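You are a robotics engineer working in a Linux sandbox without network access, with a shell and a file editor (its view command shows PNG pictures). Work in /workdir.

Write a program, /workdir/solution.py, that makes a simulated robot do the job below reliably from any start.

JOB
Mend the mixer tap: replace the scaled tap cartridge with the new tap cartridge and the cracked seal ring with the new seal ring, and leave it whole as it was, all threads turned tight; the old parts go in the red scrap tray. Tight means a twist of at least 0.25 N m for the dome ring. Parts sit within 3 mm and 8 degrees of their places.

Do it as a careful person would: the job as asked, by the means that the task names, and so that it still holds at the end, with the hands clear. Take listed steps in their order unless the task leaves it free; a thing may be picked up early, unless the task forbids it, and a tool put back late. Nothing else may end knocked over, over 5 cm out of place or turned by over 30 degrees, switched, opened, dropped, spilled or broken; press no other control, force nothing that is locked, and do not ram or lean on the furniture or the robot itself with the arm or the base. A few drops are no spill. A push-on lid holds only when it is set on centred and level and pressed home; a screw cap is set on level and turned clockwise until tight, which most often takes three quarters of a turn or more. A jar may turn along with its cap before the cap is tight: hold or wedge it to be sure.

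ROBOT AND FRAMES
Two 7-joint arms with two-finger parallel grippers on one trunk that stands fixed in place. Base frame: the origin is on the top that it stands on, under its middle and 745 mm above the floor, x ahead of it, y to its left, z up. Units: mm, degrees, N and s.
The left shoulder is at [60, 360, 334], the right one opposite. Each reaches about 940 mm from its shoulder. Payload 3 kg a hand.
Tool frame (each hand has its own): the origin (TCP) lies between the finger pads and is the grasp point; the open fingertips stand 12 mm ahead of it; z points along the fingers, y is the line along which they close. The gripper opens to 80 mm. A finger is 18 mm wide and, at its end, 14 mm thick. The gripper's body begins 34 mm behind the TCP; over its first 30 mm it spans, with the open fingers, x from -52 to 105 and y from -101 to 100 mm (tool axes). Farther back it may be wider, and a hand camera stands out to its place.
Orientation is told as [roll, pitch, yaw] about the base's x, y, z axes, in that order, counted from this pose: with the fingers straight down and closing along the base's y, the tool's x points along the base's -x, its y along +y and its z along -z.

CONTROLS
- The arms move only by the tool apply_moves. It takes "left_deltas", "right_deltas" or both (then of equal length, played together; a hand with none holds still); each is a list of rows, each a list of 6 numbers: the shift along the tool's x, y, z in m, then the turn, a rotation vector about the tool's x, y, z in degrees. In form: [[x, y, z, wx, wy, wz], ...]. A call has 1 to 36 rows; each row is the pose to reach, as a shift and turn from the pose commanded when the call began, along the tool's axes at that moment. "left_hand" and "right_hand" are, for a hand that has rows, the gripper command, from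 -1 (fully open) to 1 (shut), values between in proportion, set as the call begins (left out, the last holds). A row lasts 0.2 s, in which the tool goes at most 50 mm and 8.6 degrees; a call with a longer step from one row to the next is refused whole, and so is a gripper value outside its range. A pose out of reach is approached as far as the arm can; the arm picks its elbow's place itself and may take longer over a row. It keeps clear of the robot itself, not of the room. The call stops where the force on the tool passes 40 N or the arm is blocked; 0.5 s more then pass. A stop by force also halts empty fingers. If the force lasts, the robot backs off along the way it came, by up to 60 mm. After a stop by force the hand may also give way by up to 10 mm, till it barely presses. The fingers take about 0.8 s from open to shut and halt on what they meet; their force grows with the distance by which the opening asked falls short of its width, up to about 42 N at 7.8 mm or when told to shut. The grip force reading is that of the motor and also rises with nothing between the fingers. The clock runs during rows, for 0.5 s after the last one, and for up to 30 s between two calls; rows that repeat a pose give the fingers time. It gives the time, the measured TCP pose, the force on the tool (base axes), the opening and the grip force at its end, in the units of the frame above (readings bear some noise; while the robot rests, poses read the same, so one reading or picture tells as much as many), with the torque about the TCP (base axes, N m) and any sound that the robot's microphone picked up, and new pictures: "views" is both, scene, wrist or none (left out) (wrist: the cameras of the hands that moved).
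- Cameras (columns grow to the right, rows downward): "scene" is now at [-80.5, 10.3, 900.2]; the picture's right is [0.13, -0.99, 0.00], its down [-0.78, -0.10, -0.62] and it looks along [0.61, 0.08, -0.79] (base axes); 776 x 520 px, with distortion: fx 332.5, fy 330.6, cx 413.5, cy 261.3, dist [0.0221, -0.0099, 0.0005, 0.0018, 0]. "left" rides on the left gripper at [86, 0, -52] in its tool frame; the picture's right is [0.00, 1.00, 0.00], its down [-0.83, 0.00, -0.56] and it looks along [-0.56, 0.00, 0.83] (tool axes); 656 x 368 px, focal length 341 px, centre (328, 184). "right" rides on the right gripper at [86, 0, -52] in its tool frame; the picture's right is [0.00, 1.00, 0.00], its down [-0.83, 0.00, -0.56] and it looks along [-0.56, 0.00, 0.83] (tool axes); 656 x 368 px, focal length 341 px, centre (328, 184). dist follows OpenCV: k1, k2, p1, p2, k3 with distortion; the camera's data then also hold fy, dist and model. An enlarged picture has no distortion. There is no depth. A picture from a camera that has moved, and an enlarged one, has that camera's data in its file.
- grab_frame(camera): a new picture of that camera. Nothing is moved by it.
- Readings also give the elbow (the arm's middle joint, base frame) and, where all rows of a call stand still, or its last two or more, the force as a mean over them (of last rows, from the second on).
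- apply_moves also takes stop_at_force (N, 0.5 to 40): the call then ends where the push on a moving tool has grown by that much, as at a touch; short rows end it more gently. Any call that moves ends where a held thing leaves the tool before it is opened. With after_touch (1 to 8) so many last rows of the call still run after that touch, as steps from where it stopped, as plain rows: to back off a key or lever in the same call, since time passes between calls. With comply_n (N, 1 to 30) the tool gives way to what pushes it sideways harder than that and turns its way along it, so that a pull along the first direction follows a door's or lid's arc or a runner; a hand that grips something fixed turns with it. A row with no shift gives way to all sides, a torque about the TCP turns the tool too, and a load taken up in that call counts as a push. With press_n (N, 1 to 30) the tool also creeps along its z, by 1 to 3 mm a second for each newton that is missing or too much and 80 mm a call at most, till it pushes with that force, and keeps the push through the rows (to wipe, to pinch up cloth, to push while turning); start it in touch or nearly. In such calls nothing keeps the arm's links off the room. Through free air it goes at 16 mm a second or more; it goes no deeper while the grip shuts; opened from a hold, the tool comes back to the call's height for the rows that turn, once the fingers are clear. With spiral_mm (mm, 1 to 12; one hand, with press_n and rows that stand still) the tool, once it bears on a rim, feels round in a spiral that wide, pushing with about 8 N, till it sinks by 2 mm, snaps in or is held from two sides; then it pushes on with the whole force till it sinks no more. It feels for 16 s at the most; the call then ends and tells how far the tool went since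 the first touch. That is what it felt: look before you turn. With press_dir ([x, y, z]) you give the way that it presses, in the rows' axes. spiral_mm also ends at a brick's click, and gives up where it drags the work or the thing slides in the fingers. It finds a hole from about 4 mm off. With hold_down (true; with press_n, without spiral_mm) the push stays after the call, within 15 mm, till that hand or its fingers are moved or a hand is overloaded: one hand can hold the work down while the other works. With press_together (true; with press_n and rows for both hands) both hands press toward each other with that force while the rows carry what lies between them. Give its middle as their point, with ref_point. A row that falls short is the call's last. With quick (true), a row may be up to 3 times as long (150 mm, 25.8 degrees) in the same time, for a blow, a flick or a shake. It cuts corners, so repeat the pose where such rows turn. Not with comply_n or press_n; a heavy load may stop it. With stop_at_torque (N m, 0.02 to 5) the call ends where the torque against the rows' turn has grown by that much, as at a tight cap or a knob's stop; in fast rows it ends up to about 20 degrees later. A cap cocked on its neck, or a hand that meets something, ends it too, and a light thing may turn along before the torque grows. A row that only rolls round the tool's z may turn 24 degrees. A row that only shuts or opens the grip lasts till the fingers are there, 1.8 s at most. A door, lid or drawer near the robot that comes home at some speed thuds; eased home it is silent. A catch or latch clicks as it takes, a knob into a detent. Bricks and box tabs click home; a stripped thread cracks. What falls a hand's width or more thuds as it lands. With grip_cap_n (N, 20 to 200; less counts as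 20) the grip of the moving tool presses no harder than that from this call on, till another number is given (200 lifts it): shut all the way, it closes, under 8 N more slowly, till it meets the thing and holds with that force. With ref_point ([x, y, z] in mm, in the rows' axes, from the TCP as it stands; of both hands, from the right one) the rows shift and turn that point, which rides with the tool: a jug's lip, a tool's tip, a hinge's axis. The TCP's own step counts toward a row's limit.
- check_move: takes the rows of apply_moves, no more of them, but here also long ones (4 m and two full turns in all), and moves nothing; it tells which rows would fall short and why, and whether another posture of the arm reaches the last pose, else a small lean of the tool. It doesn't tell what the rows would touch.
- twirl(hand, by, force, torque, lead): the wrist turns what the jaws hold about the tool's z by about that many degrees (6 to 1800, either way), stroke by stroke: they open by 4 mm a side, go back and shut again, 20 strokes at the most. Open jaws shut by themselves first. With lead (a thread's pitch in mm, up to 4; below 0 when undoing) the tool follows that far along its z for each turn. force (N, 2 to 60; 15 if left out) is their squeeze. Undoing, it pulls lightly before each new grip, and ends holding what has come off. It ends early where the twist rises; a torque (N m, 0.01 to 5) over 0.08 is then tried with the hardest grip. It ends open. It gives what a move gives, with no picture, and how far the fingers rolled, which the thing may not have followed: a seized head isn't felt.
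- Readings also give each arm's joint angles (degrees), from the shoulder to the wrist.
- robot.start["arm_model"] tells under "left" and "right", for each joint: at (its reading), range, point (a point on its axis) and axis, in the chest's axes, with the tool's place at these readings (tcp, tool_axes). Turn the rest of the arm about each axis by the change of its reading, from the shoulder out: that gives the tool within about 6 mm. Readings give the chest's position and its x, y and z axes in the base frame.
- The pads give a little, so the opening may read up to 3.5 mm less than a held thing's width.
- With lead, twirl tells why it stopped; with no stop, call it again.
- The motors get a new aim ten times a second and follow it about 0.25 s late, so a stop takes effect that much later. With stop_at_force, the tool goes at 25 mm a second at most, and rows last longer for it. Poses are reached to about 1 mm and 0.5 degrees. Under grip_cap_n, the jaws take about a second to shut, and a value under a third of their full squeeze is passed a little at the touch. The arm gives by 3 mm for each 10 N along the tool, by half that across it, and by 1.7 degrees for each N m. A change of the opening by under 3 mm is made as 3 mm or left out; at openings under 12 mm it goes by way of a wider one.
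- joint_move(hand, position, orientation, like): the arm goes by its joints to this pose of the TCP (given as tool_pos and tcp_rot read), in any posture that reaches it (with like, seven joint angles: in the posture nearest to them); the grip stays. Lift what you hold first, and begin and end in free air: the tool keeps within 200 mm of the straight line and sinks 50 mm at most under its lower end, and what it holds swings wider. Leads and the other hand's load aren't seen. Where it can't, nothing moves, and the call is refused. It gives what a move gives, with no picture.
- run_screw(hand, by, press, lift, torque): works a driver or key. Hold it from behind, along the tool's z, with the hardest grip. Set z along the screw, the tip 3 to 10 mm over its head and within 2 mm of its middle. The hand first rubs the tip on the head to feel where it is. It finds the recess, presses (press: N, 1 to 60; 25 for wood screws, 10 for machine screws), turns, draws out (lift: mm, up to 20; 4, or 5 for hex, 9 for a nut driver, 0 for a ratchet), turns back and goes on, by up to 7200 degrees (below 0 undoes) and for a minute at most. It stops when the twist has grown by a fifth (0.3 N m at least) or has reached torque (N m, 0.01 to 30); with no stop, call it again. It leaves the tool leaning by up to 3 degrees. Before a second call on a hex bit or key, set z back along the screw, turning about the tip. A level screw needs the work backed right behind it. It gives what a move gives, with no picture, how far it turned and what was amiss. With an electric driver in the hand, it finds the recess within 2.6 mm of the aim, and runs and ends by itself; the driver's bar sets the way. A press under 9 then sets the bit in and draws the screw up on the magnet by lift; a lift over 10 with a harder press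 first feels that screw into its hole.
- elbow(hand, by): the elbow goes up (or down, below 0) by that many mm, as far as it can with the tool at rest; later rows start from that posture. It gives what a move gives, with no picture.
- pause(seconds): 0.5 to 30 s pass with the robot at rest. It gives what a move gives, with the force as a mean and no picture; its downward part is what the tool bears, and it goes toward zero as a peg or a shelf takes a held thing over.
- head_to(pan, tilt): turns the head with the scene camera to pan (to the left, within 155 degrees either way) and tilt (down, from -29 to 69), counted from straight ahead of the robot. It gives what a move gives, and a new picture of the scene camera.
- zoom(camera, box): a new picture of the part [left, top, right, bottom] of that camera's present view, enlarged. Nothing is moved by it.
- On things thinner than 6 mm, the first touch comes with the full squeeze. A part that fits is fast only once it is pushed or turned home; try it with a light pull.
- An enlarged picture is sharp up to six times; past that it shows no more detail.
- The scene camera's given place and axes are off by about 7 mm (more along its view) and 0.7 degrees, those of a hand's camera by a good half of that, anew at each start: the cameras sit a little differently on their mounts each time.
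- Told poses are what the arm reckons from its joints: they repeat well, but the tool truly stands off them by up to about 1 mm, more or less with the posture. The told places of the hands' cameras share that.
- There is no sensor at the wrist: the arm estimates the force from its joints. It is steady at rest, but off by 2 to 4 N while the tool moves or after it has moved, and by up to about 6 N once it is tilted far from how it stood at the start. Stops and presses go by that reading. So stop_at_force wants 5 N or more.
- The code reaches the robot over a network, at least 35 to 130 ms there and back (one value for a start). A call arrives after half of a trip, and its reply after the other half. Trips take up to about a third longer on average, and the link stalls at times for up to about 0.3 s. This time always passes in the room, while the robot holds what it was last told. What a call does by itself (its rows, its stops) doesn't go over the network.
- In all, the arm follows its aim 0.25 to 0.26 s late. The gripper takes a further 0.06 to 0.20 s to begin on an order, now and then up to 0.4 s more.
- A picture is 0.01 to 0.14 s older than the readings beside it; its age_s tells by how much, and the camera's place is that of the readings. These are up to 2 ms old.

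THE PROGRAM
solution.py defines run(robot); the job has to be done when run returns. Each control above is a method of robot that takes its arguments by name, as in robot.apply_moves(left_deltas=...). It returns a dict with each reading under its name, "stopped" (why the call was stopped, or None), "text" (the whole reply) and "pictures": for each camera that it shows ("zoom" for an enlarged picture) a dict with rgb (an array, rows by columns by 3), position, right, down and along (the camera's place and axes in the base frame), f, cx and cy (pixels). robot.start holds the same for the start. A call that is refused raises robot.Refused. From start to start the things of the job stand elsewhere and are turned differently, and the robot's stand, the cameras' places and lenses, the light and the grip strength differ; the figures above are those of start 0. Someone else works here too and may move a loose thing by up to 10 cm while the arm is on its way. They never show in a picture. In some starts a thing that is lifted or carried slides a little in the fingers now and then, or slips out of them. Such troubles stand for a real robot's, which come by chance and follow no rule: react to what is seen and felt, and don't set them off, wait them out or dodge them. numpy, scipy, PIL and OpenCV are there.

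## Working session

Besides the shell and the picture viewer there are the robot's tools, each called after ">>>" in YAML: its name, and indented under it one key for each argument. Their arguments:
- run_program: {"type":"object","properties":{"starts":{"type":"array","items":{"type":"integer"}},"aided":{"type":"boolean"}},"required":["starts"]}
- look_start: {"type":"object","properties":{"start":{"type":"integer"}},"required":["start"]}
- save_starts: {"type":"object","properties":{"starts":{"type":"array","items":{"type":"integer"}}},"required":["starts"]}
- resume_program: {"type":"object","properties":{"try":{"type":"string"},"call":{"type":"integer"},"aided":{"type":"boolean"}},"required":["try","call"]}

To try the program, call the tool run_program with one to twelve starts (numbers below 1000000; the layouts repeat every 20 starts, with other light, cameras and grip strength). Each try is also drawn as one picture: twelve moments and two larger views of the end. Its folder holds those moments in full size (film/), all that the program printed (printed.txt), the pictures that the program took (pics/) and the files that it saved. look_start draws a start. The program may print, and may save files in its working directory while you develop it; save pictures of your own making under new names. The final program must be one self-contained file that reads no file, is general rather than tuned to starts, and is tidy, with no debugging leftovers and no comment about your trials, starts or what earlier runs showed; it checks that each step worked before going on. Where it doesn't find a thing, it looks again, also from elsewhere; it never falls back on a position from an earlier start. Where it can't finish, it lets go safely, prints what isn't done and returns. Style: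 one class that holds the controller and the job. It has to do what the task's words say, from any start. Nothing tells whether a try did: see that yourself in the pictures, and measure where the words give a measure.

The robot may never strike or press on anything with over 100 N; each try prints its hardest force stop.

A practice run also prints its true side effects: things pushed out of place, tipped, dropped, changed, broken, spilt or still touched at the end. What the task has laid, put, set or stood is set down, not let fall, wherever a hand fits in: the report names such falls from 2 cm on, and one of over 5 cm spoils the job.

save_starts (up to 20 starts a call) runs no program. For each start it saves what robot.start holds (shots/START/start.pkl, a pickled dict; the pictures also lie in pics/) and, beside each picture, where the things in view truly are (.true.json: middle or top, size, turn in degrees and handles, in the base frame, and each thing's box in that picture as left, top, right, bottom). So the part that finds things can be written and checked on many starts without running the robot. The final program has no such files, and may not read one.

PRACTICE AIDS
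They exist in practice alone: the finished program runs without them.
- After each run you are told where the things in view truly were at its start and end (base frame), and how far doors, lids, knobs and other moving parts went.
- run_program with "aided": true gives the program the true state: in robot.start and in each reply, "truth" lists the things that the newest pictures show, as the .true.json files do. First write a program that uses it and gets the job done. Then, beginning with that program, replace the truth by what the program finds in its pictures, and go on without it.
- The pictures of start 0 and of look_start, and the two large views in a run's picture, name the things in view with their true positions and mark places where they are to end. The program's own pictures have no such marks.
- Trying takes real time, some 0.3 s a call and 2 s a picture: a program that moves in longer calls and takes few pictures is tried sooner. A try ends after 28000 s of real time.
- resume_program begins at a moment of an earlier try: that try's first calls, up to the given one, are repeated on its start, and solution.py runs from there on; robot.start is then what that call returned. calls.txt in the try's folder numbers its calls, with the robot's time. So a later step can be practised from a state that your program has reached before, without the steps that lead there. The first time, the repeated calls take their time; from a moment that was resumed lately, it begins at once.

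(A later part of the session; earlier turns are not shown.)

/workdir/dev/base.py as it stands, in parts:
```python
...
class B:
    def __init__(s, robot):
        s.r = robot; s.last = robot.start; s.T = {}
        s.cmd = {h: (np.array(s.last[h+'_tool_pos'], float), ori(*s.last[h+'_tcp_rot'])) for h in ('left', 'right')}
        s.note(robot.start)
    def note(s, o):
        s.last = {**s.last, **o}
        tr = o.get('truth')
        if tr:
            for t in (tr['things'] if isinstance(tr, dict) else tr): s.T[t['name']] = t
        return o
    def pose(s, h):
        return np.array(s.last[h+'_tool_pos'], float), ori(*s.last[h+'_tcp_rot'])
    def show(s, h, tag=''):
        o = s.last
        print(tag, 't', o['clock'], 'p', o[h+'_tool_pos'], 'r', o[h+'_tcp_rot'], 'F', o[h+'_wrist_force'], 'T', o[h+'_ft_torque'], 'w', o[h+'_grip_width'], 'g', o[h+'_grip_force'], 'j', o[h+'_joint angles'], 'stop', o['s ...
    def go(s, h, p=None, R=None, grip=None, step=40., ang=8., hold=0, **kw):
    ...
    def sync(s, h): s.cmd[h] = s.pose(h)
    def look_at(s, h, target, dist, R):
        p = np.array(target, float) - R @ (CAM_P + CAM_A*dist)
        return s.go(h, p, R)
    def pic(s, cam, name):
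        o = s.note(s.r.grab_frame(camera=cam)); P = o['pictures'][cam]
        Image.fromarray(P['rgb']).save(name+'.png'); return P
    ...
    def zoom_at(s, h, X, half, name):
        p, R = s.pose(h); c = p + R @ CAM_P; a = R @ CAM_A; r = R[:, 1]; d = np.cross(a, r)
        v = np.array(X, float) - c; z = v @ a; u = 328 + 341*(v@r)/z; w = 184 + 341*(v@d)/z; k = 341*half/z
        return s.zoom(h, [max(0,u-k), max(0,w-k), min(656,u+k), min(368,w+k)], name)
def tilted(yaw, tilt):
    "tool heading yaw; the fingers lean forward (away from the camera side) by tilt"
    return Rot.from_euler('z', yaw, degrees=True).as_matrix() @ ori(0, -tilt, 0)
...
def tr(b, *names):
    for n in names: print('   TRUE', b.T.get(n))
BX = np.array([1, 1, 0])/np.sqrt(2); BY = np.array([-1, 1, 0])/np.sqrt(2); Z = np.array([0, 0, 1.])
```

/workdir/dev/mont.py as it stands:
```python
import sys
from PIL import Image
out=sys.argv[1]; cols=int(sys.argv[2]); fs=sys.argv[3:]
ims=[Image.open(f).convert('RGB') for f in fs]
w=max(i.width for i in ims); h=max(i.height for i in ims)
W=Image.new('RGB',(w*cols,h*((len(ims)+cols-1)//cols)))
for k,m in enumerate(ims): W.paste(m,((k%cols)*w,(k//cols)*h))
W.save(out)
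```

>>> run_program:
  starts: [0]
  aided: true

```text
start 0: the program ran to its end; ended at 41 s after 36 calls; force stops 0; side effects: none; picture: runs/004_start0/film.png
truly, at the start (base frame, mm): tap cartridge middle [479.0, 140.0, 46.0], turned -72.0 degrees; seal ring middle [612.0, 202.0, 23.0], turned 45.0 degrees; dome ring middle [502.0, 21.0, 98.0], turned 45.0 degrees; tap lever middle [525.0, -2.0, 131.0], turned 45.0 degrees; red scrap tray top [674.0, 90.0, 16.0], turned 45.0 degrees; tap body middle [521.0, 2.0, 54.0], turned 45.0 degrees; mixer tap board middle [513.0, 11.0, 11.0], turned 45.0 degrees; scrap tray middle [674.0, 90.0, 25.0], turned 45.0 degrees; mixer tap leaflet middle [270.0, 176.0, 133.0], turned 44.0 degrees; blue pyjama top middle [421.0, 582.0, 39.0], its own corners (two of the hem, then the upper outer ends) [[609.0, 566.0, 2.0], [404.0, 769.0, 2.0], [387.0, 647.0, 47.0], [481.0, 546.0, 47.0]], the middle of its top edge [491.0, 654.0, 47.0], 43% lying open
truly, at the end (base frame, mm): tap cartridge middle [479.0, 140.0, 46.0], turned -71.0 degrees; seal ring middle [612.0, 202.0, 23.0], turned 45.0 degrees; dome ring middle [502.0, 22.0, 98.0], turned 45.0 degrees; tap lever middle [371.0, -104.0, 28.0], turned 173.0 degrees; scaled tap cartridge middle [503.0, 21.0, 98.0], turned 45.0 degrees; red scrap tray top [674.0, 90.0, 16.0], turned 45.0 degrees; tap body middle [521.0, 3.0, 54.0], turned 45.0 degrees; mixer tap board middle [513.0, 11.0, 11.0], turned 45.0 degrees; scrap tray middle [674.0, 90.0, 25.0], turned 45.0 degrees; mixer tap leaflet middle [270.0, 176.0, 133.0], turned 44.0 degrees; blue pyjama top middle [421.0, 582.0, 39.0], its own corners (two of the hem, then the upper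 outer ends) [[609.0, 566.0, 2.0], [404.0, 769.0, 2.0], [387.0, 647.0, 47.0], [481.0, 546.0, 47.0]], the middle of its top edge [491.0, 654.0, 47.0], 43% lying open
, 186.4]
right_tcp_rot: [0.4, -0.2, 134.8]
right_wrist_force: [1.3, 0.6, -1.2]
right_ft_torque: [-0.16, 0.26, 0.11]
right_grip_width: 44.4
right_grip_force: 42.0
right_joint angles: [18.3, 18.5, 23.1, 118.6, -9.9, 45.1, -87.4]
right_elbow: [212.9, -275.1, 610.0]
right joints allow a turn about the tool's z of: [220.0, -150.0]
chest position: [0.0, -0.3, 334.1]
chest axes: [[1.0, 0.0, 0.0], [0.0, 1.0, 0.0], [0.0, 0.0, 1.0]]
head pan, tilt: [7.4, 51.9]
   TRUE {'name': 'tap lever', 'centre': [526.0, -1.0, 191.0], 'size': [45.0, 110.0, 32.0], 'yaw': 45.0, 'tilt': 0, 'foot_top_z': [175.0, 207.0]}
   TRUE {'name': 'tap body', 'centre': [521.0, 3.0, 54.0], 'size': [110.0, 143.0, 84.0], 'yaw': 45.0, 'tilt': 0, 'foot_top_z': [12.0, 96.0]}
   TRUE {'name': 'dome ring', 'centre': [502.0, 22.0, 98.0], 'size': [49.0, 49.0, 24.0], 'yaw': 45.0, 'tilt': 0, 'foot_top_z': [86.0, 110.0]}
 t 31.4 p [358.0, -96.1, 187.4] r [-0.2, -0.1, 134.7] F [0.5, 0.6, 0.2] T [-0.02, 0.27, 0.11] w 3.3 g 0.0 j [17.4, -12.1, 25.4, 155.7, 9.2, 35.5, -99.9] stop stopped in row 5 (right hand): the held thing left the tool; the commanded pose is now the measured one [('heard', 'thud')]
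 t 32.8 p [353.9, -96.5, 43.5] r [-0.4, 0.0, 134.9] F [-0.7, 4.1, 9.8] T [0.15, 0.15, 0.2] w 0.0 g 29.8 j [21.5, 16.5, 14.8, 154.6, -24.4, 9.9, -75.1] stop None [('heard', 'thud')]
down t 33.7 p [354.0, -95.3, 43.0] r [-0.5, 0.0, 135.0] F [-0.8, 1.9, 3.7] T [-0.11, 0.09, 0.12] w 0.0 g 29.7 j [21.8, 16.7, 14.6, 154.4, -24.7, 9.7, -74.8] stop stopped in row 2 (right hand): the force on the tool changed by as much as was asked; the commanded pose now lies on the row's line, as far along as the tool got [('heard', 'thud')]
open t 35.9 p [353.8, -95.8, 42.7] r [-0.5, 0.0, 135.0] F [0.3, 0.1, -0.2] T [-0.06, 0.25, 0.11] w 69.9 g 0.1 j [21.8, 16.7, 14.5, 154.5, -24.8, 9.6, -74.8] stop None [('heard', 'thud')]
   TRUE {'name': 'tap lever', 'centre': [371.0, -104.0, 28.0], 'size': [45.0, 110.0, 32.0], 'yaw': 173.0, 'tilt': 0, 'foot_top_z': [12.0, 44.0]}
   TRUE {'name': 'tap body', 'centre': [521.0, 3.0, 54.0], 'size': [110.0, 143.0, 84.0], 'yaw': 45.0, 'tilt': 0, 'foot_top_z': [12.0, 96.0]}
   TRUE {'name': 'dome ring', 'centre': [502.0, 22.0, 98.0], 'size': [49.0, 49.0, 24.0], 'yaw': 45.0, 'tilt': 0, 'foot_top_z': [86.0, 110.0]}
dict_keys(['tap cartridge', 'seal ring', 'dome ring', 'tap lever', 'red scrap tray', 'tap body', 'mixer tap board', 'scrap tray', 'mixer tap leaflet', 'blue pyjama top', 'scaled tap cartridge'])
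```

```bash
cd /workdir/runs/004_start0 && head -32 printed.txt | cut -c1-220; cat calls.txt | tr '\n' ';'; python3 ../../dev/mont.py /workdir/v.png 2 a0.png a1.png a2.png a3.png a4.png a5.png
```

```text
 t 5.9 p [502.2, 21.6, 259.6] r [0.0, 0.2, 134.9] F [-1.3, -0.3, -0.8] T [-0.05, 0.05, -0.07] w 79.9 g 0.1 j [18.0, 11.4, 23.8, 116.1, -6.0, 53.6, -89.9] stop None []
 t 7.0 p [502.8, 21.6, 169.7] r [0.0, 0.2, 134.6] F [-0.2, -0.9, -0.1] T [0.24, 0.14, 0.19] w 79.9 g 0.1 j [19.3, 20.0, 22.0, 119.3, -11.2, 42.6, -86.2] stop None []
   settle [-0.4 -0.2  0.3] -> [-0.5 -0.1 -0.4]
   settle [-0.5 -0.1 -0.4] -> [ 0.7  0.  -0.4]
   settle [ 0.7  0.  -0.4] -> [-0.3 -0.1  0.7]
 t 11.3 p [501.9, 21.6, 126.1] r [0.0, 0.2, 135.2] F [-1.6, 0.6, -0.6] T [-0.04, -0.04, 0.19] w 69.9 g 0.0 j [20.4, 24.8, 20.5, 119.8, -14.3, 37.7, -84.6] stop None []
   settle [ 0.5 -0.2  0.9] -> [-0.9 -0.2 -0.2]
   settle [-0.9 -0.2 -0.2] -> [ 0.5  1.  -0.4]
   settle [ 0.5  1.  -0.4] -> [-0.6 -0.4  0.3]
gripped t 16.5 p [501.6, 20.8, 126.1] r [0.4, -0.1, 134.9] F [-3.2, -3.0, 0.7] T [0.16, 0.02, 0.08] w 44.4 g 41.9 j [20.1, 24.8, 20.7, 119.7, -13.8, 38.1, -84.8] stop None []
pull t 17.6 p [501.6, 20.8, 126.1] r [0.4, -0.1, 134.9] F [-2.3, -2.3, -4.3] T [0.17, 0.0, 0.09] w 44.4 g 41.7 j [20.1, 24.8, 20.7, 119.7, -13.8, 38.1, -84.8] stop None []
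pull t 18.8 p [501.6, 20.8, 126.1] r [0.4, -0.1, 134.9] F [-1.9, -2.5, -10.4] T [0.16, -0.01, 0.09] w 44.4 g 42.4 j [20.1, 24.8, 20.7, 119.7, -13.8, 38.1, -84.8] stop None []
pull t 20.0 p [502.0, 21.5, 126.5] r [0.5, -0.2, 134.7] F [-1.4, -1.5, -18.4] T [0.13, 0.12, -0.04] w 44.4 g 42.5 j [20.2, 24.9, 20.7, 119.4, -13.7, 38.4, -84.7] stop None []
pull t 21.1 p [502.7, 21.5, 136.7] r [0.3, -0.1, 134.9] F [-6.9, -6.5, -0.7] T [-0.07, 0.19, 0.04] w 44.4 g 42.7 j [19.8, 23.8, 21.2, 119.5, -13.2, 39.2, -85.3] stop None [('heard', 'pop')]
pull t 22.3 p [502.5, 21.5, 137.4] r [0.3, -0.1, 134.9] F [-7.0, -5.3, -2.9] T [-0.07, 0.15, 0.0] w 44.4 g 42.1 j [19.8, 23.6, 21.2, 119.5, -13.1, 39.3, -85.3] stop None [('heard', 'pop')]
pull t 23.4 p [502.5, 21.6, 139.7] r [0.2, -0.1, 135.0] F [-6.0, -7.7, -3.5] T [0.11, 0.24, -0.02] w 44.4 g 42.1 j [19.7, 23.4, 21.3, 119.5, -13.0, 39.5, -85.4] stop None [('heard', 'pop')]
pull t 24.6 p [502.8, 21.9, 141.0] r [0.3, -0.1, 134.9] F [0.9, 1.0, -0.2] T [-0.19, 0.19, 0.02] w 44.4 g 41.7 j [19.7, 23.3, 21.4, 119.4, -12.9, 39.8, -85.4] stop None [('heard', 'pop')]
pull t 25.8 p [502.6, 21.6, 142.3] r [0.4, -0.2, 134.9] F [2.9, 2.3, -0.2] T [-0.28, 0.51, -0.04] w 44.4 g 41.9 j [19.6, 23.2, 21.4, 119.4, -12.7, 40.0, -85.5] stop None [('heard', 'pop')]
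pull t 26.9 p [502.5, 21.7, 144.2] r [0.4, -0.2, 134.9] F [-0.4, 2.5, -1.6] T [-0.23, 0.13, -0.09] w 44.4 g 41.8 j [19.6, 22.9, 21.5, 119.4, -12.6, 40.2, -85.6] stop None [('heard', 'pop')]
pull t 28.1 p [502.6, 21.6, 147.0] r [0.4, -0.2, 134.8] F [1.1, 1.6, -1.0] T [-0.36, 0.32, -0.1] w 44.4 g 41.5 j [19.5, 22.6, 21.6, 119.3, -12.4, 40.5, -85.7] stop None [('heard', 'pop')]
up t 29.6 p [502.8, 22.0, 186.4] r [0.4, -0.2, 134.8] F [1.3, 0.6, -1.2] T [-0.16, 0.26, 0.11] w 44.4 g 42.0 j [18.3, 18.5, 23.1, 118.6, -9.9, 45.1, -87.4] stop None [('heard', 'pop')]
clock: 29.6
left_tool_pos: [559.9, 520.1, 400.4]
left_tcp_rot: [0.0, 0.0, 0.0]
left_wrist_force: [1.1, -0.8, -0.5]
left_ft_torque: [0.16, 0.04, 0.0]
left_grip_width: 79.9
left_grip_force: 0.1
left_joint angles: [-9.0, -6.4, -8.4, 115.7, -1.0, 70.6, -17.0]
left_elbow: [104.0, 379.0, 657.0]
right_tool_pos: [502.8, 22.0, 186.4]
right_tcp_rot: [0.4, -0.2, 134.8]
1 1.9 s apply_moves;2 5.9 s apply_moves;3 7.0 s apply_moves;4 8.0 s apply_moves;5 8.9 s apply_moves;6 9.9 s apply_moves;7 10.0 s grab_frame;8 11.3 s apply_moves;9 12.2 s apply_moves;10 13.2 s apply_moves;11 14.1 s apply_moves;12 14.2 s grab_frame;13 16.5 s apply_moves;14 17.6 s apply_moves;15 18.8 s apply_moves;16 20.0 s apply_moves;17 21.1 s apply_moves;18 22.3 s apply_moves;19 23.4 s apply_moves;20 24.6 s apply_moves;21 25.8 s apply_moves;22 26.9 s apply_moves;23 28.1 s apply_moves;24 29.6 s apply_moves;25 29.7 s grab_frame;26 31.4 s apply_moves;27 32.8 s apply_moves;28 33.7 s apply_moves;29 35.9 s apply_moves;30 36.9 s apply_moves;31 36.9 s grab_frame;32 38.0 s apply_moves;33 39.6 s apply_moves;34 39.6 s grab_frame;35 40.9 s apply_moves;36 40.9 s grab_frame;
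```

View /workdir/v.png

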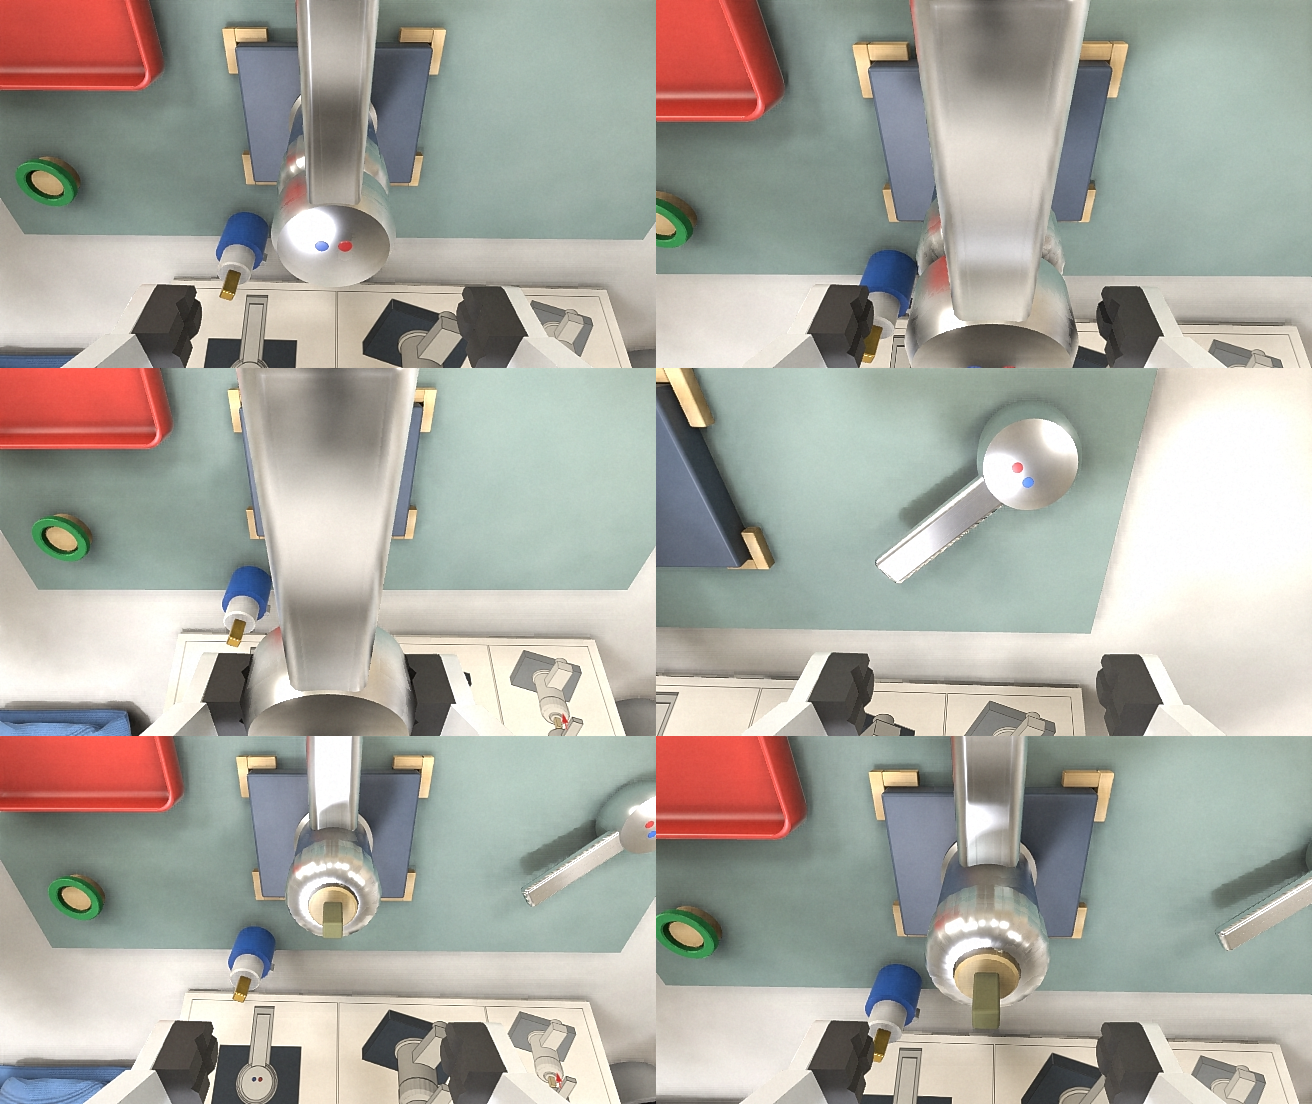

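```bash
cd /workdir && cat > dev/e3.py <<'EOF'
def run(robot):
    b = B(robot); h = 'right'
    A = np.array([502.4, 21.6, 0]); R = tilted(135, 0)
    b.go(h, A + 97*Z, R, step=15, grip=66); b.show(h)
    b.pic(h, 'a0')
    o = b.note(robot.twirl(hand=h, by=-1080, lead=-2, force=20)); print(o['text']); b.sync(h)
    b.pic(h, 'a1'); tr(b, 'dome ring', 'tap body')
EOF
cat dev/base.py dev/e3.py > solution.py; sed -i 's/s.r = robot; s.last = robot.start; s.T = {}/s.r = robot; s.last = robot.start; s.T = {}\n        if "left_tool_pos" not in s.last: s.last = {**s.last, **robot.pause(seconds=0.5)}/' dev/base.py; cat dev/base.py dev/e3.py > solution.py
```

```text
(no output)
```

>>> resume_program:
  try: "004_start0"
  call: 35
  aided: true

```text
start 0: the program ran to its end; ended at 114 s after 4 calls; force stops 0; side effects: none; picture: runs/005_start0/film.png
truly, at the start (base frame, mm): tap cartridge middle [479.0, 140.0, 46.0], turned -72.0 degrees; seal ring middle [612.0, 202.0, 23.0], turned 45.0 degrees; dome ring middle [502.0, 21.0, 98.0], turned 45.0 degrees; tap lever middle [525.0, -2.0, 131.0], turned 45.0 degrees; red scrap tray top [674.0, 90.0, 16.0], turned 45.0 degrees; tap body middle [521.0, 2.0, 54.0], turned 45.0 degrees; mixer tap board middle [513.0, 11.0, 11.0], turned 45.0 degrees; scrap tray middle [674.0, 90.0, 25.0], turned 45.0 degrees; mixer tap leaflet middle [270.0, 176.0, 133.0], turned 44.0 degrees; blue pyjama top middle [421.0, 582.0, 39.0], its own corners (two of the hem, then the upper outer ends) [[609.0, 566.0, 2.0], [404.0, 769.0, 2.0], [387.0, 647.0, 47.0], [481.0, 546.0, 47.0]], the middle of its top edge [491.0, 654.0, 47.0], 43% lying open
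truly, at the end (base frame, mm): tap cartridge middle [479.0, 140.0, 46.0], turned -71.0 degrees; seal ring middle [612.0, 202.0, 23.0], turned 45.0 degrees; dome ring middle [502.0, 22.0, 102.0], turned 175.0 degrees; tap lever middle [371.0, -104.0, 28.0], turned 173.0 degrees; scaled tap cartridge middle [503.0, 21.0, 98.0], turned 43.0 degrees; red scrap tray top [674.0, 90.0, 16.0], turned 45.0 degrees; tap body middle [521.0, 3.0, 54.0], turned 45.0 degrees; mixer tap board middle [513.0, 11.0, 11.0], turned 45.0 degrees; scrap tray middle [674.0, 90.0, 25.0], turned 45.0 degrees; mixer tap leaflet middle [270.0, 176.0, 133.0], turned 44.0 degrees; blue pyjama top middle [421.0, 582.0, 39.0], its own corners (two of the hem, then the upper outer ends) [[609.0, 566.0, 2.0], [404.0, 769.0, 2.0], [387.0, 647.0, 47.0], [481.0, 546.0, 47.0]], the middle of its top edge [491.0, 654.0, 47.0], 43% lying open
 t 42.2 p [502.7, 21.7, 97.3] r [-0.1, -0.3, 135.0] F [1.1, 0.7, 1.7] T [-0.01, 0.39, 0.05] w 65.9 g 0.0 j [16.0, 29.4, 24.4, 119.2, -20.0, 35.3, -80.9] stop None []
clock: 114.4
left_tool_pos: [560.0, 520.0, 400.4]
left_tcp_rot: [0.0, 0.0, 0.0]
left_wrist_force: [0.4, 0.6, -0.6]
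left_mean force: [0.43, 0.6, -0.61]
left_ft_torque: [-0.05, 0.13, 0.1]
left_grip_width: 79.9
left_grip_force: 0.1
left_joint angles: [-9.0, -6.4, -8.4, 115.7, -1.0, 70.5, -17.0]
left_elbow: [104.0, 379.0, 657.2]
right_tool_pos: [501.6, 21.0, 101.6]
right_tcp_rot: [-0.2, -0.1, -94.3]
right_wrist_force: [0.6, 2.1, -0.7]
right_mean force: [0.63, 2.11, -0.65]
right_ft_torque: [-0.28, 0.18, 0.04]
right_grip_width: 74.0
right_grip_force: 0.1
right_joint angles: [-9.2, 40.7, 51.3, 117.0, -45.9, 45.1, -195.3]
right_elbow: [311.7, -335.9, 539.9]
chest position: [0.0, -0.3, 334.1]
chest axes: [[1.0, 0.0, 0.0], [0.0, 1.0, 0.0], [0.0, 0.0, 1.0]]
head pan, tilt: [7.4, 51.9]
fingers rolled: -850.0
strokes: 6
   TRUE {'name': 'dome ring', 'centre': [502.0, 22.0, 102.0], 'size': [49.0, 49.0, 24.0], 'yaw': 175.0, 'tilt': 0, 'foot_top_z': [90.0, 114.0]}
   TRUE {'name': 'tap body', 'centre': [521.0, 3.0, 54.0], 'size': [110.0, 143.0, 84.0], 'yaw': 45.0, 'tilt': 0, 'foot_top_z': [12.0, 96.0]}
```

```bash
cd /workdir/runs/005_start0 && cat calls.txt | tail -5; python3 ../../dev/mont.py /workdir/v.png 2 a0.png a1.png
```

```text
35 40.9 s apply_moves
36 42.2 s apply_moves
37 42.3 s grab_frame
38 114.4 s twirl
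39 114.4 s grab_frame
```

View /workdir/v.png

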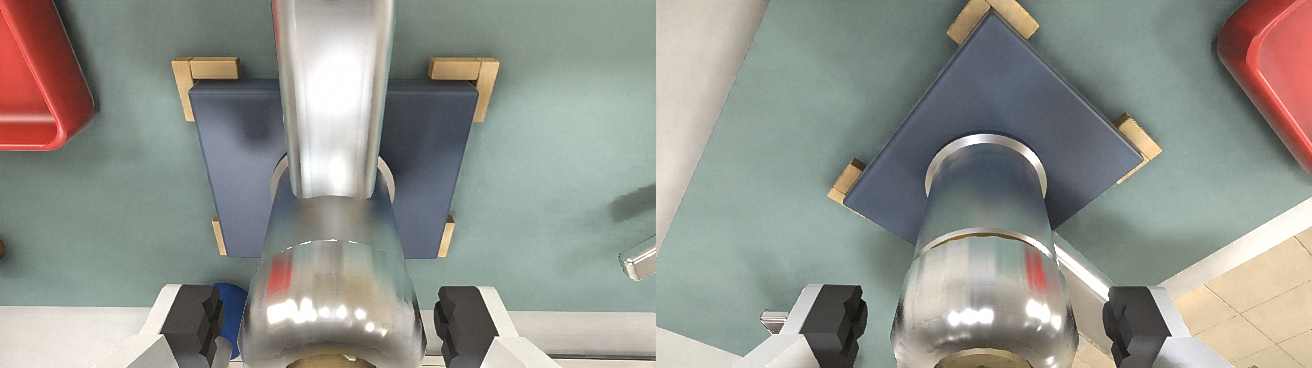

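View /workdir/runs/005_start0/film.png

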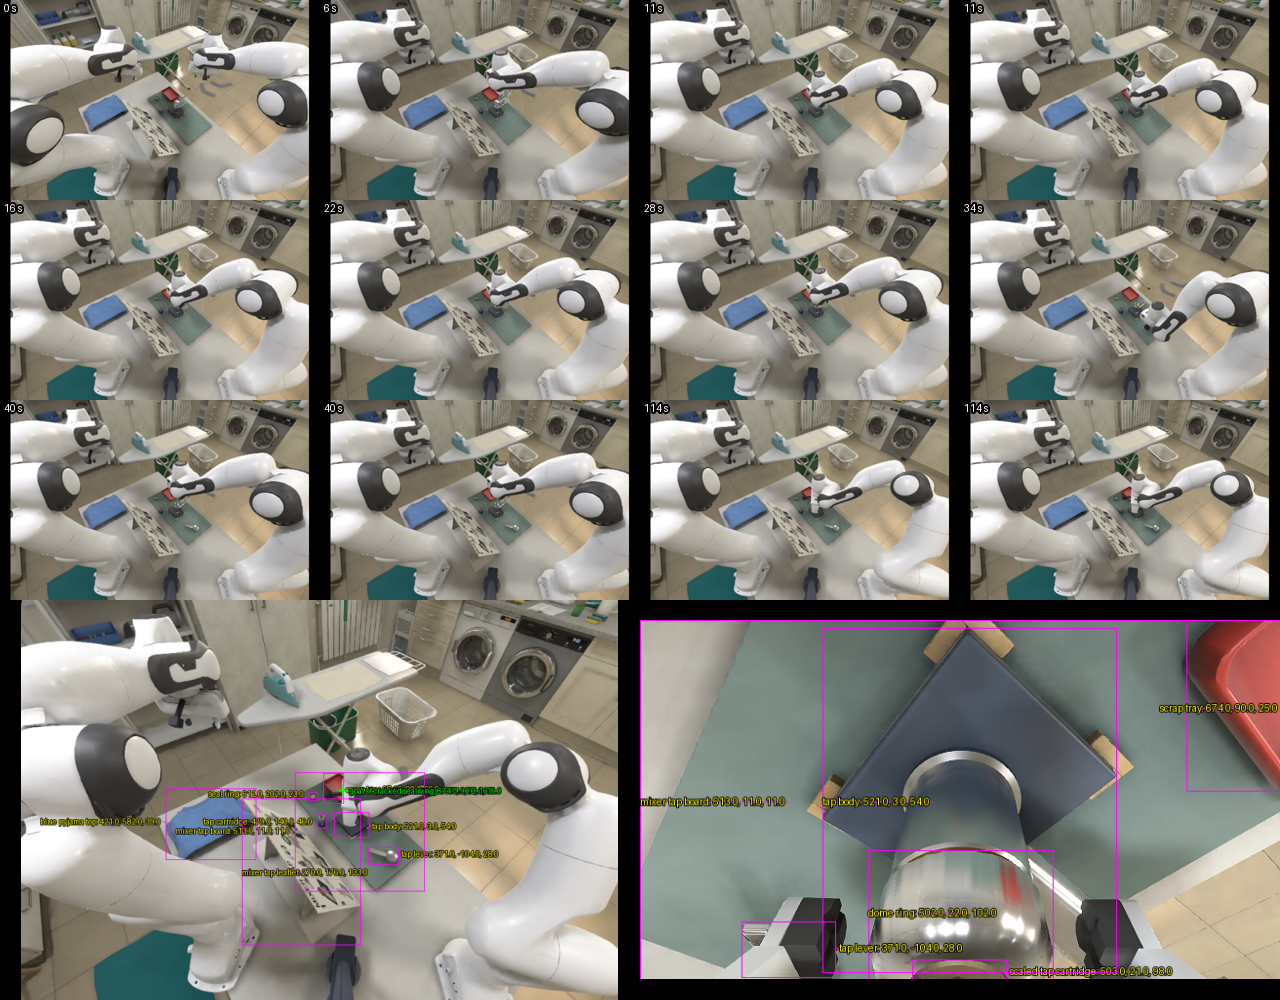

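```bash
cd /workdir && cat > dev/e3.py <<'EOF'
def run(robot):
    b = B(robot); h = 'right'
    A = np.array([502.4, 21.6, 0]); R = tilted(135, 0)
    b.go(h, A + 101*Z, R, grip=66); b.show(h)
    z = 101
    for k in range(8):
        b.go(h, A + z*Z, tilted(75, 0), grip=62); b.go(h, grip=0, hold=3)
        z += 0.5
        b.go(h, A + z*Z, tilted(195, 0)); b.show(h, 'turned')
        b.go(h, A + (z+4)*Z, hold=2); b.show(h, 'pull'); b.pic(h, f'p{k}'); tr(b, 'dome ring')
        if b.pose(h)[0][2] > z + 2.5: break
        b.go(h, A + z*Z); b.go(h, grip=62, hold=2)
    b.go(h, A + 160*Z, step=5);b.show(h, 'up')
    b.go(h, A + 160*Z, R); b.pic(h, 'a1'); tr(b, 'dome ring')
    P = A - 110*BX - 60*BY
    b.go(h, P + 160*Z, step=15); b.show(h)
    b.go(h, P + 35*Z, step=15); b.show(h)
    b.go(h, P + 15*Z, step=2, stop_at_force=6); b.show(h, 'down')
    b.go(h, grip=70, hold=4); b.show(h, 'open')
    b.go(h, P + 100*Z); b.pic(h, 'a2'); tr(b, 'dome ring')
    b.go(h, P + 170*Z)
    b.go(h, A + 160*Z); b.pic(h, 'a3'); b.zoom_at(h, A + 105*Z, 40, 'a4')
    for n in b.T: tr(b, n)
    b.look_at(h, A + 100*Z, 170, tilted(135, 35)); b.show(h); b.pic(h, 'a5'); b.zoom_at(h, A + 105*Z, 40, 'a6')
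    b.go(h, A + 180*Z, R); b.show(h)
EOF
cat dev/base.py dev/e3.py > solution.py
```

```text
(no output)
```

>>> resume_program:
  try: "005_start0"
  call: 38
  aided: true

```text
start 0: the program ran to its end; ended at 161 s after 30 calls; force stops 0; side effects: none; picture: runs/006_start0/film.png
truly, at the start (base frame, mm): tap cartridge middle [479.0, 140.0, 46.0], turned -72.0 degrees; seal ring middle [612.0, 202.0, 23.0], turned 45.0 degrees; dome ring middle [502.0, 21.0, 98.0], turned 45.0 degrees; tap lever middle [525.0, -2.0, 131.0], turned 45.0 degrees; red scrap tray top [674.0, 90.0, 16.0], turned 45.0 degrees; tap body middle [521.0, 2.0, 54.0], turned 45.0 degrees; mixer tap board middle [513.0, 11.0, 11.0], turned 45.0 degrees; scrap tray middle [674.0, 90.0, 25.0], turned 45.0 degrees; mixer tap leaflet middle [270.0, 176.0, 133.0], turned 44.0 degrees; blue pyjama top middle [421.0, 582.0, 39.0], its own corners (two of the hem, then the upper outer ends) [[609.0, 566.0, 2.0], [404.0, 769.0, 2.0], [387.0, 647.0, 47.0], [481.0, 546.0, 47.0]], the middle of its top edge [491.0, 654.0, 47.0], 43% lying open
truly, at the end (base frame, mm): tap cartridge middle [479.0, 140.0, 46.0], turned -71.0 degrees; seal ring middle [612.0, 202.0, 23.0], turned 45.0 degrees; dome ring middle [469.0, -98.0, 24.0], turned -2.0 degrees; tap lever middle [371.0, -104.0, 28.0], turned 173.0 degrees; scaled tap cartridge middle [503.0, 21.0, 98.0], turned 44.0 degrees; cracked seal ring middle [502.0, 22.0, 99.0], turned 44.0 degrees; red scrap tray top [674.0, 90.0, 16.0], turned 45.0 degrees; tap body middle [521.0, 3.0, 54.0], turned 45.0 degrees; mixer tap board middle [513.0, 11.0, 11.0], turned 45.0 degrees; scrap tray middle [674.0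, 90.0, 25.0], turned 45.0 degrees; mixer tap leaflet middle [270.0, 176.0, 133.0], turned 44.0 degrees; blue pyjama top middle [421.0, 582.0, 39.0], its own corners (two of the hem, then the upper outer ends) [[609.0, 566.0, 2.0], [404.0, 769.0, 2.0], [387.0, 647.0, 47.0], [481.0, 546.0, 47.0]], the middle of its top edge [491.0, 654.0, 47.0], 43% lying open; folded pyjama top middle [430.0, 583.0, 31.0], turned 46.0 degrees; folded pyjama top middle [430.0, 591.0, 10.0], turned 44.0 degrees
0.0, 134.8] F [0.5, 1.0, 1.1] T [-0.26, 0.05, 0.0] w 69.9 g 0.1 j [4.6, 27.7, 23.0, 137.1, -32.5, 19.6, -78.7] stop None []
   TRUE {'name': 'dome ring', 'centre': [469.0, -98.0, 24.0], 'size': [49.0, 49.0, 24.0], 'yaw': -2.0, 'tilt': 0, 'foot_top_z': [12.0, 36.0]}
   TRUE {'name': 'tap cartridge', 'centre': [479.0, 140.0, 46.0], 'size': [35.0, 38.0, 68.0], 'yaw': -71.0, 'tilt': 0, 'foot_top_z': [12.0, 80.0]}
   TRUE {'name': 'seal ring', 'centre': [612.0, 202.0, 23.0], 'size': [37.0, 37.0, 6.0], 'yaw': 45.0, 'tilt': 0, 'foot_top_z': [20.0, 26.0]}
   TRUE {'name': 'dome ring', 'centre': [469.0, -98.0, 24.0], 'size': [49.0, 49.0, 24.0], 'yaw': -2.0, 'tilt': 0, 'foot_top_z': [12.0, 36.0]}
   TRUE {'name': 'tap lever', 'centre': [371.0, -104.0, 28.0], 'size': [45.0, 110.0, 32.0], 'yaw': 173.0, 'tilt': 0, 'foot_top_z': [12.0, 44.0]}
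   TRUE {'name': 'scaled tap cartridge', 'centre': [503.0, 21.0, 98.0], 'size': [35.0, 38.0, 68.0], 'yaw': 44.0, 'tilt': 0, 'foot_top_z': [64.0, 132.0]}
   TRUE {'name': 'red scrap tray', 'top': [674.0, 90.0, 16.0], 'size': [130.0, 90.0], 'yaw': 45.0}
   TRUE {'name': 'tap body', 'centre': [521.0, 3.0, 54.0], 'size': [110.0, 143.0, 84.0], 'yaw': 45.0, 'tilt': 0, 'foot_top_z': [12.0, 96.0]}
   TRUE {'name': 'mixer tap board', 'centre': [513.0, 11.0, 11.0], 'size': [520.0, 250.0, 22.0], 'yaw': 45.0, 'tilt': 0, 'foot_top_z': [0.0, 23.0]}
   TRUE {'name': 'scrap tray', 'centre': [674.0, 90.0, 25.0], 'size': [140.0, 100.0, 25.0], 'yaw': 45.0, 'tilt': 0, 'foot_top_z': [12.0, 37.0]}
   TRUE {'name': 'mixer tap leaflet', 'centre': [270.0, 176.0, 133.0], 'size': [420.0, 193.0, 265.0], 'yaw': 44.0, 'tilt': 0, 'foot_top_z': [0.0, 265.0]}
   TRUE {'name': 'blue pyjama top', 'centre': [421.0, 582.0, 39.0], 'corners': [[253.0, 618.0, 14.0], [462.0, 411.0, 16.0], [609.0, 566.0, 2.0], [404.0, 769.0, 2.0]], 'top_z': 56.0, 'own_corners': [[609.0, 566.0, 2.0], [404.0, 769.0, 2.0], [387.0, 647.0, 47.0], [481.0, 546.0, 47.0]], 'lies_open': 0.43, 'neck': [491.0, 654.0, 47.0]}
   TRUE {'name': 'cracked seal ring', 'centre': [502.0, 22.0, 99.0], 'size': [37.0, 37.0, 6.0], 'yaw': 44.0, 'tilt': 0, 'foot_top_z': [96.0, 102.0]}
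 t 158.7 p [544.0, -19.0, 166.4] r [0.2, -34.8, 135.3] F [-0.2, 2.5, 0.5] T [-0.19, -0.02, 0.06] w 69.9 g 0.0 j [-18.6, 38.1, 50.5, 110.1, 5.5, 55.1, -111.0] stop None []
 t 160.8 p [502.1, 22.8, 180.0] r [0.2, -0.2, 135.3] F [0.7, 0.5, 1.1] T [-0.08, 0.26, 0.17] w 69.9 g 0.0 j [3.4, 22.4, 38.9, 118.5, -19.4, 45.6, -81.3] stop None []
```

```bash
cd /workdir/runs/006_start0 && head -16 printed.txt | cut -c1-220; cat calls.txt | tail -32 | tr '\n' ';'; python3 ../../dev/mont.py /workdir/v.png 2 p0.png a1.png a2.png a3.png a4.png a6.png
```

```text
 t 118.3 p [502.9, 21.6, 101.1] r [0.2, -0.1, 135.0] F [0.3, 0.2, 1.5] T [-0.15, 0.24, 0.09] w 65.9 g 0.0 j [11.1, 30.3, 29.5, 118.7, -24.2, 37.0, -78.1] stop None []
turned t 126.2 p [501.4, 21.3, 100.6] r [0.2, -0.1, -165.0] F [-2.9, 1.7, -1.4] T [-0.36, 0.07, 0.23] w 49.6 g 41.8 j [0.8, 34.2, 40.2, 118.1, -34.6, 40.0, -131.3] stop None []
pull t 127.4 p [501.4, 21.2, 100.7] r [0.1, -0.2, -165.0] F [-0.6, 3.3, -8.4] T [-0.29, 0.05, 0.22] w 49.6 g 42.2 j [0.8, 34.2, 40.3, 118.1, -34.6, 40.0, -131.3] stop None []
   TRUE {'name': 'dome ring', 'centre': [502.0, 22.0, 102.0], 'size': [49.0, 49.0, 24.0], 'yaw': -65.0, 'tilt': 0, 'foot_top_z': [90.0, 114.0]}
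turned t 139.0 p [501.5, 21.0, 101.7] r [0.1, -0.3, -164.9] F [-5.0, -1.6, 1.7] T [-0.14, 0.2, 0.13] w 49.2 g 41.9 j [0.4, 34.3, 40.7, 118.1, -34.7, 40.3, -131.4] stop None []
pull t 140.2 p [502.1, 21.1, 105.8] r [0.1, -0.2, -165.0] F [-1.6, 0.1, -0.7] T [-0.26, 0.03, -0.07] w 49.2 g 42.1 j [0.1, 33.9, 41.0, 118.1, -34.3, 40.6, -131.6] stop None []
   TRUE {'name': 'dome ring', 'centre': [503.0, 22.0, 107.0], 'size': [49.0, 49.0, 24.0], 'yaw': 55.0, 'tilt': 0, 'foot_top_z': [95.0, 119.0]}
up t 143.1 p [502.8, 21.7, 160.1] r [0.1, -0.2, -165.0] F [1.1, 1.7, -1.6] T [-0.33, 0.22, -0.05] w 48.8 g 41.4 j [-3.8, 28.0, 46.2, 118.3, -28.4, 45.4, -135.3] stop None []
   TRUE {'name': 'dome ring', 'centre': [504.0, 22.0, 160.0], 'size': [49.0, 49.0, 24.0], 'yaw': -1.0, 'tilt': 0, 'foot_top_z': [148.0, 172.0]}
 t 147.8 p [467.6, -98.4, 160.0] r [0.0, -0.1, 134.8] F [0.3, 1.2, -0.6] T [-0.29, 0.33, -0.04] w 48.8 g 40.9 j [-7.2, 7.6, 39.2, 140.3, -8.4, 34.2, -96.1] stop None []
 t 150.2 p [467.6, -98.7, 35.0] r [0.0, 0.0, 134.9] F [-0.1, -0.3, 0.0] T [-0.02, 0.16, -0.04] w 48.8 g 40.8 j [4.5, 27.7, 23.2, 137.0, -32.2, 20.1, -79.0] stop None []
down t 151.3 p [467.6, -98.9, 34.6] r [-0.3, 0.0, 134.8] F [0.8, 0.9, 1.0] T [-0.26, 0.1, -0.02] w 48.8 g 40.7 j [4.6, 27.7, 23.0, 137.1, -32.4, 19.7, -78.8] stop stopped in row 3 (right hand): the force on the tool chan
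open t 153.3 p [467.6, -98.8, 34.6] r [-0.3, 0.0, 134.8] F [0.5, 1.0, 1.1] T [-0.26, 0.05, 0.0] w 69.9 g 0.1 j [4.6, 27.7, 23.0, 137.1, -32.5, 19.6, -78.7] stop None []
   TRUE {'name': 'dome ring', 'centre': [469.0, -98.0, 24.0], 'size': [49.0, 49.0, 24.0], 'yaw': -2.0, 'tilt': 0, 'foot_top_z': [12.0, 36.0]}
   TRUE {'name': 'tap cartridge', 'centre': [479.0, 140.0, 46.0], 'size': [35.0, 38.0, 68.0], 'yaw': -71.0, 'tilt': 0, 'foot_top_z': [12.0, 80.0]}
   TRUE {'name': 'seal ring', 'centre': [612.0, 202.0, 23.0], 'size': [37.0, 37.0, 6.0], 'yaw': 45.0, 'tilt': 0, 'foot_top_z': [20.0, 26.0]}
37 42.3 s grab_frame;38 114.4 s twirl;39 118.3 s apply_moves;40 120.5 s apply_moves;41 122.5 s apply_moves;42 126.2 s apply_moves;43 127.4 s apply_moves;44 127.4 s grab_frame;45 128.3 s apply_moves;46 129.7 s apply_moves;47 133.5 s apply_moves;48 135.2 s apply_moves;49 139.0 s apply_moves;50 140.2 s apply_moves;51 140.2 s grab_frame;52 143.1 s apply_moves;53 145.3 s apply_moves;54 145.3 s grab_frame;55 147.8 s apply_moves;56 150.2 s apply_moves;57 151.3 s apply_moves;58 153.3 s apply_moves;59 154.2 s apply_moves;60 154.3 s grab_frame;61 155.4 s apply_moves;62 156.8 s apply_moves;63 156.8 s grab_frame;64 157.0 s zoom;65 158.7 s apply_moves;66 158.8 s grab_frame;67 158.9 s zoom;68 160.8 s apply_moves;
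```

View /workdir/v.png

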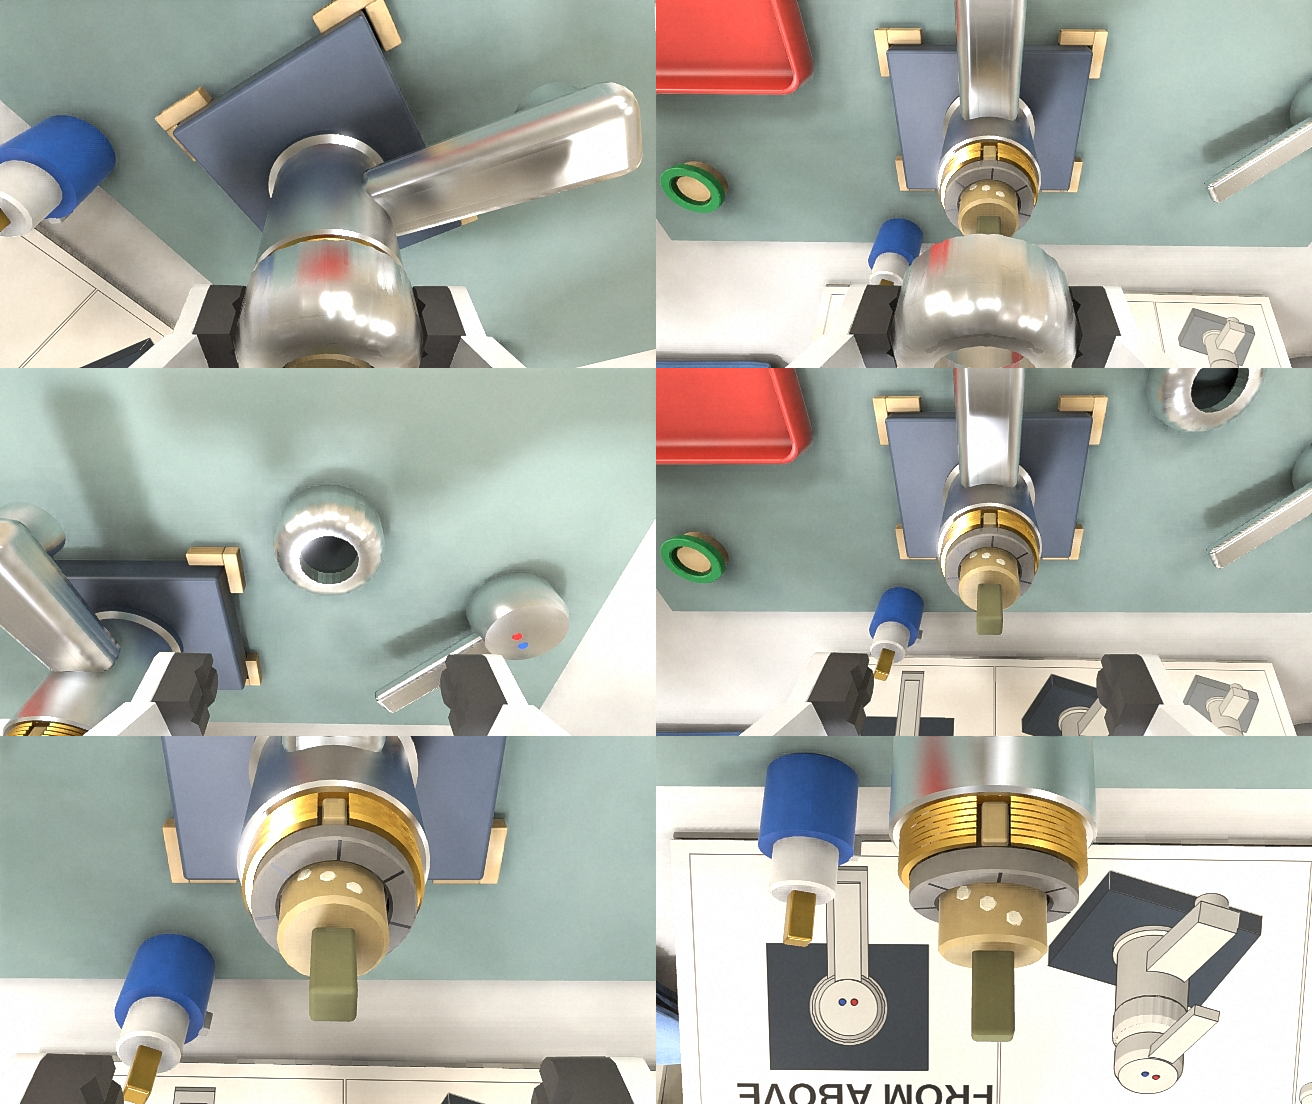

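```bash
cd /workdir && cat > dev/e3.py <<'EOF'
def run(robot):
    b = B(robot); h = 'right'
    A = np.array([502.4, 21.8, 0]); R = tilted(135, 0); T = np.array([674, 90, 0.])
    b.go(h, A + 108.5*Z, R, grip=56, step=20); b.show(h); b.pic(h, 'a0')
    b.go(h, grip=0, hold=5); b.show(h, 'grip'); b.pic(h, 'a1')
    b.go(h, A + 114*Z, step=2); b.show(h, 'lift')
    b.go(h, A + 155*Z, step=8); b.show(h, 'lift'); b.pic(h, 'a2'); tr(b, 'cracked seal ring', 'scaled tap cartridge')
    b.go(h, T + 30*BX + 155*Z, step=15); b.show(h)
    b.go(h, T + 30*BX + 31*Z, step=15); b.show(h)
    b.go(h, grip=50, hold=3); b.go(h, T + 30*BX + 170*Z); b.pic(h, 'a3'); tr(b, 'cracked seal ring')
    b.go(h, A + 170*Z); b.pic(h, 'a4')
    b.go(h, A + 123*Z, step=15, grip=40); b.go(h, grip=0, hold=5); b.show(h, 'grip'); b.pic(h, 'a5')
    for k in range(4):
        b.go(h, b.cmd[h][0] + 3*Z, hold=2); b.show(h, 'pull')
    b.go(h, A + 175*Z, step=8); b.show(h, 'lift'); b.pic(h, 'a6'); tr(b, 'scaled tap cartridge', 'tap body')
    b.go(h, T - 25*BX + 175*Z, step=15); b.show(h)
    b.go(h, T - 25*BX + 76*Z, step=15); b.show(h)
    b.go(h, grip=50, hold=3); b.go(h, T - 25*BX + 170*Z); b.pic(h, 'a7'); tr(b, 'scaled tap cartridge')
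    b.go(h, A + 170*Z); b.pic(h, 'a8'); b.zoom_at(h, A + 96*Z, 30, 'a9')
    # look at the right hand with the left camera
    b.go(h, [560, 60, 250], tilted(0, 0), grip=80)
    b.go('left', [560, 420, 400], tilted(-90, 30))
    b.look_at('left', [540, 60, 290], 330, tilted(-90, 50)); b.show('left'); b.pic('left', 'h0'); b.zoom_at('left', [560, 20, 250], 30, 'h1')
    b.go(h, [560, 60, 250], tilted(90, 0), grip=80); b.pic('left', 'h2'); b.zoom_at('left', [560, 60, 255], 40, 'h3')
    b.go(h, [560, 60, 250], tilted(30, 0), grip=80); b.pic('left', 'h4'); b.zoom_at('left', [580, 25, 255], 25, 'h5')
    b.go('left', [560, 520, 400], tilted(-90, 20)); b.go('left', [560, 520, 400], tilted(0, 0)); b.show('left')
EOF
cat dev/base.py dev/e3.py > solution.py
```

```text
(no output)
```

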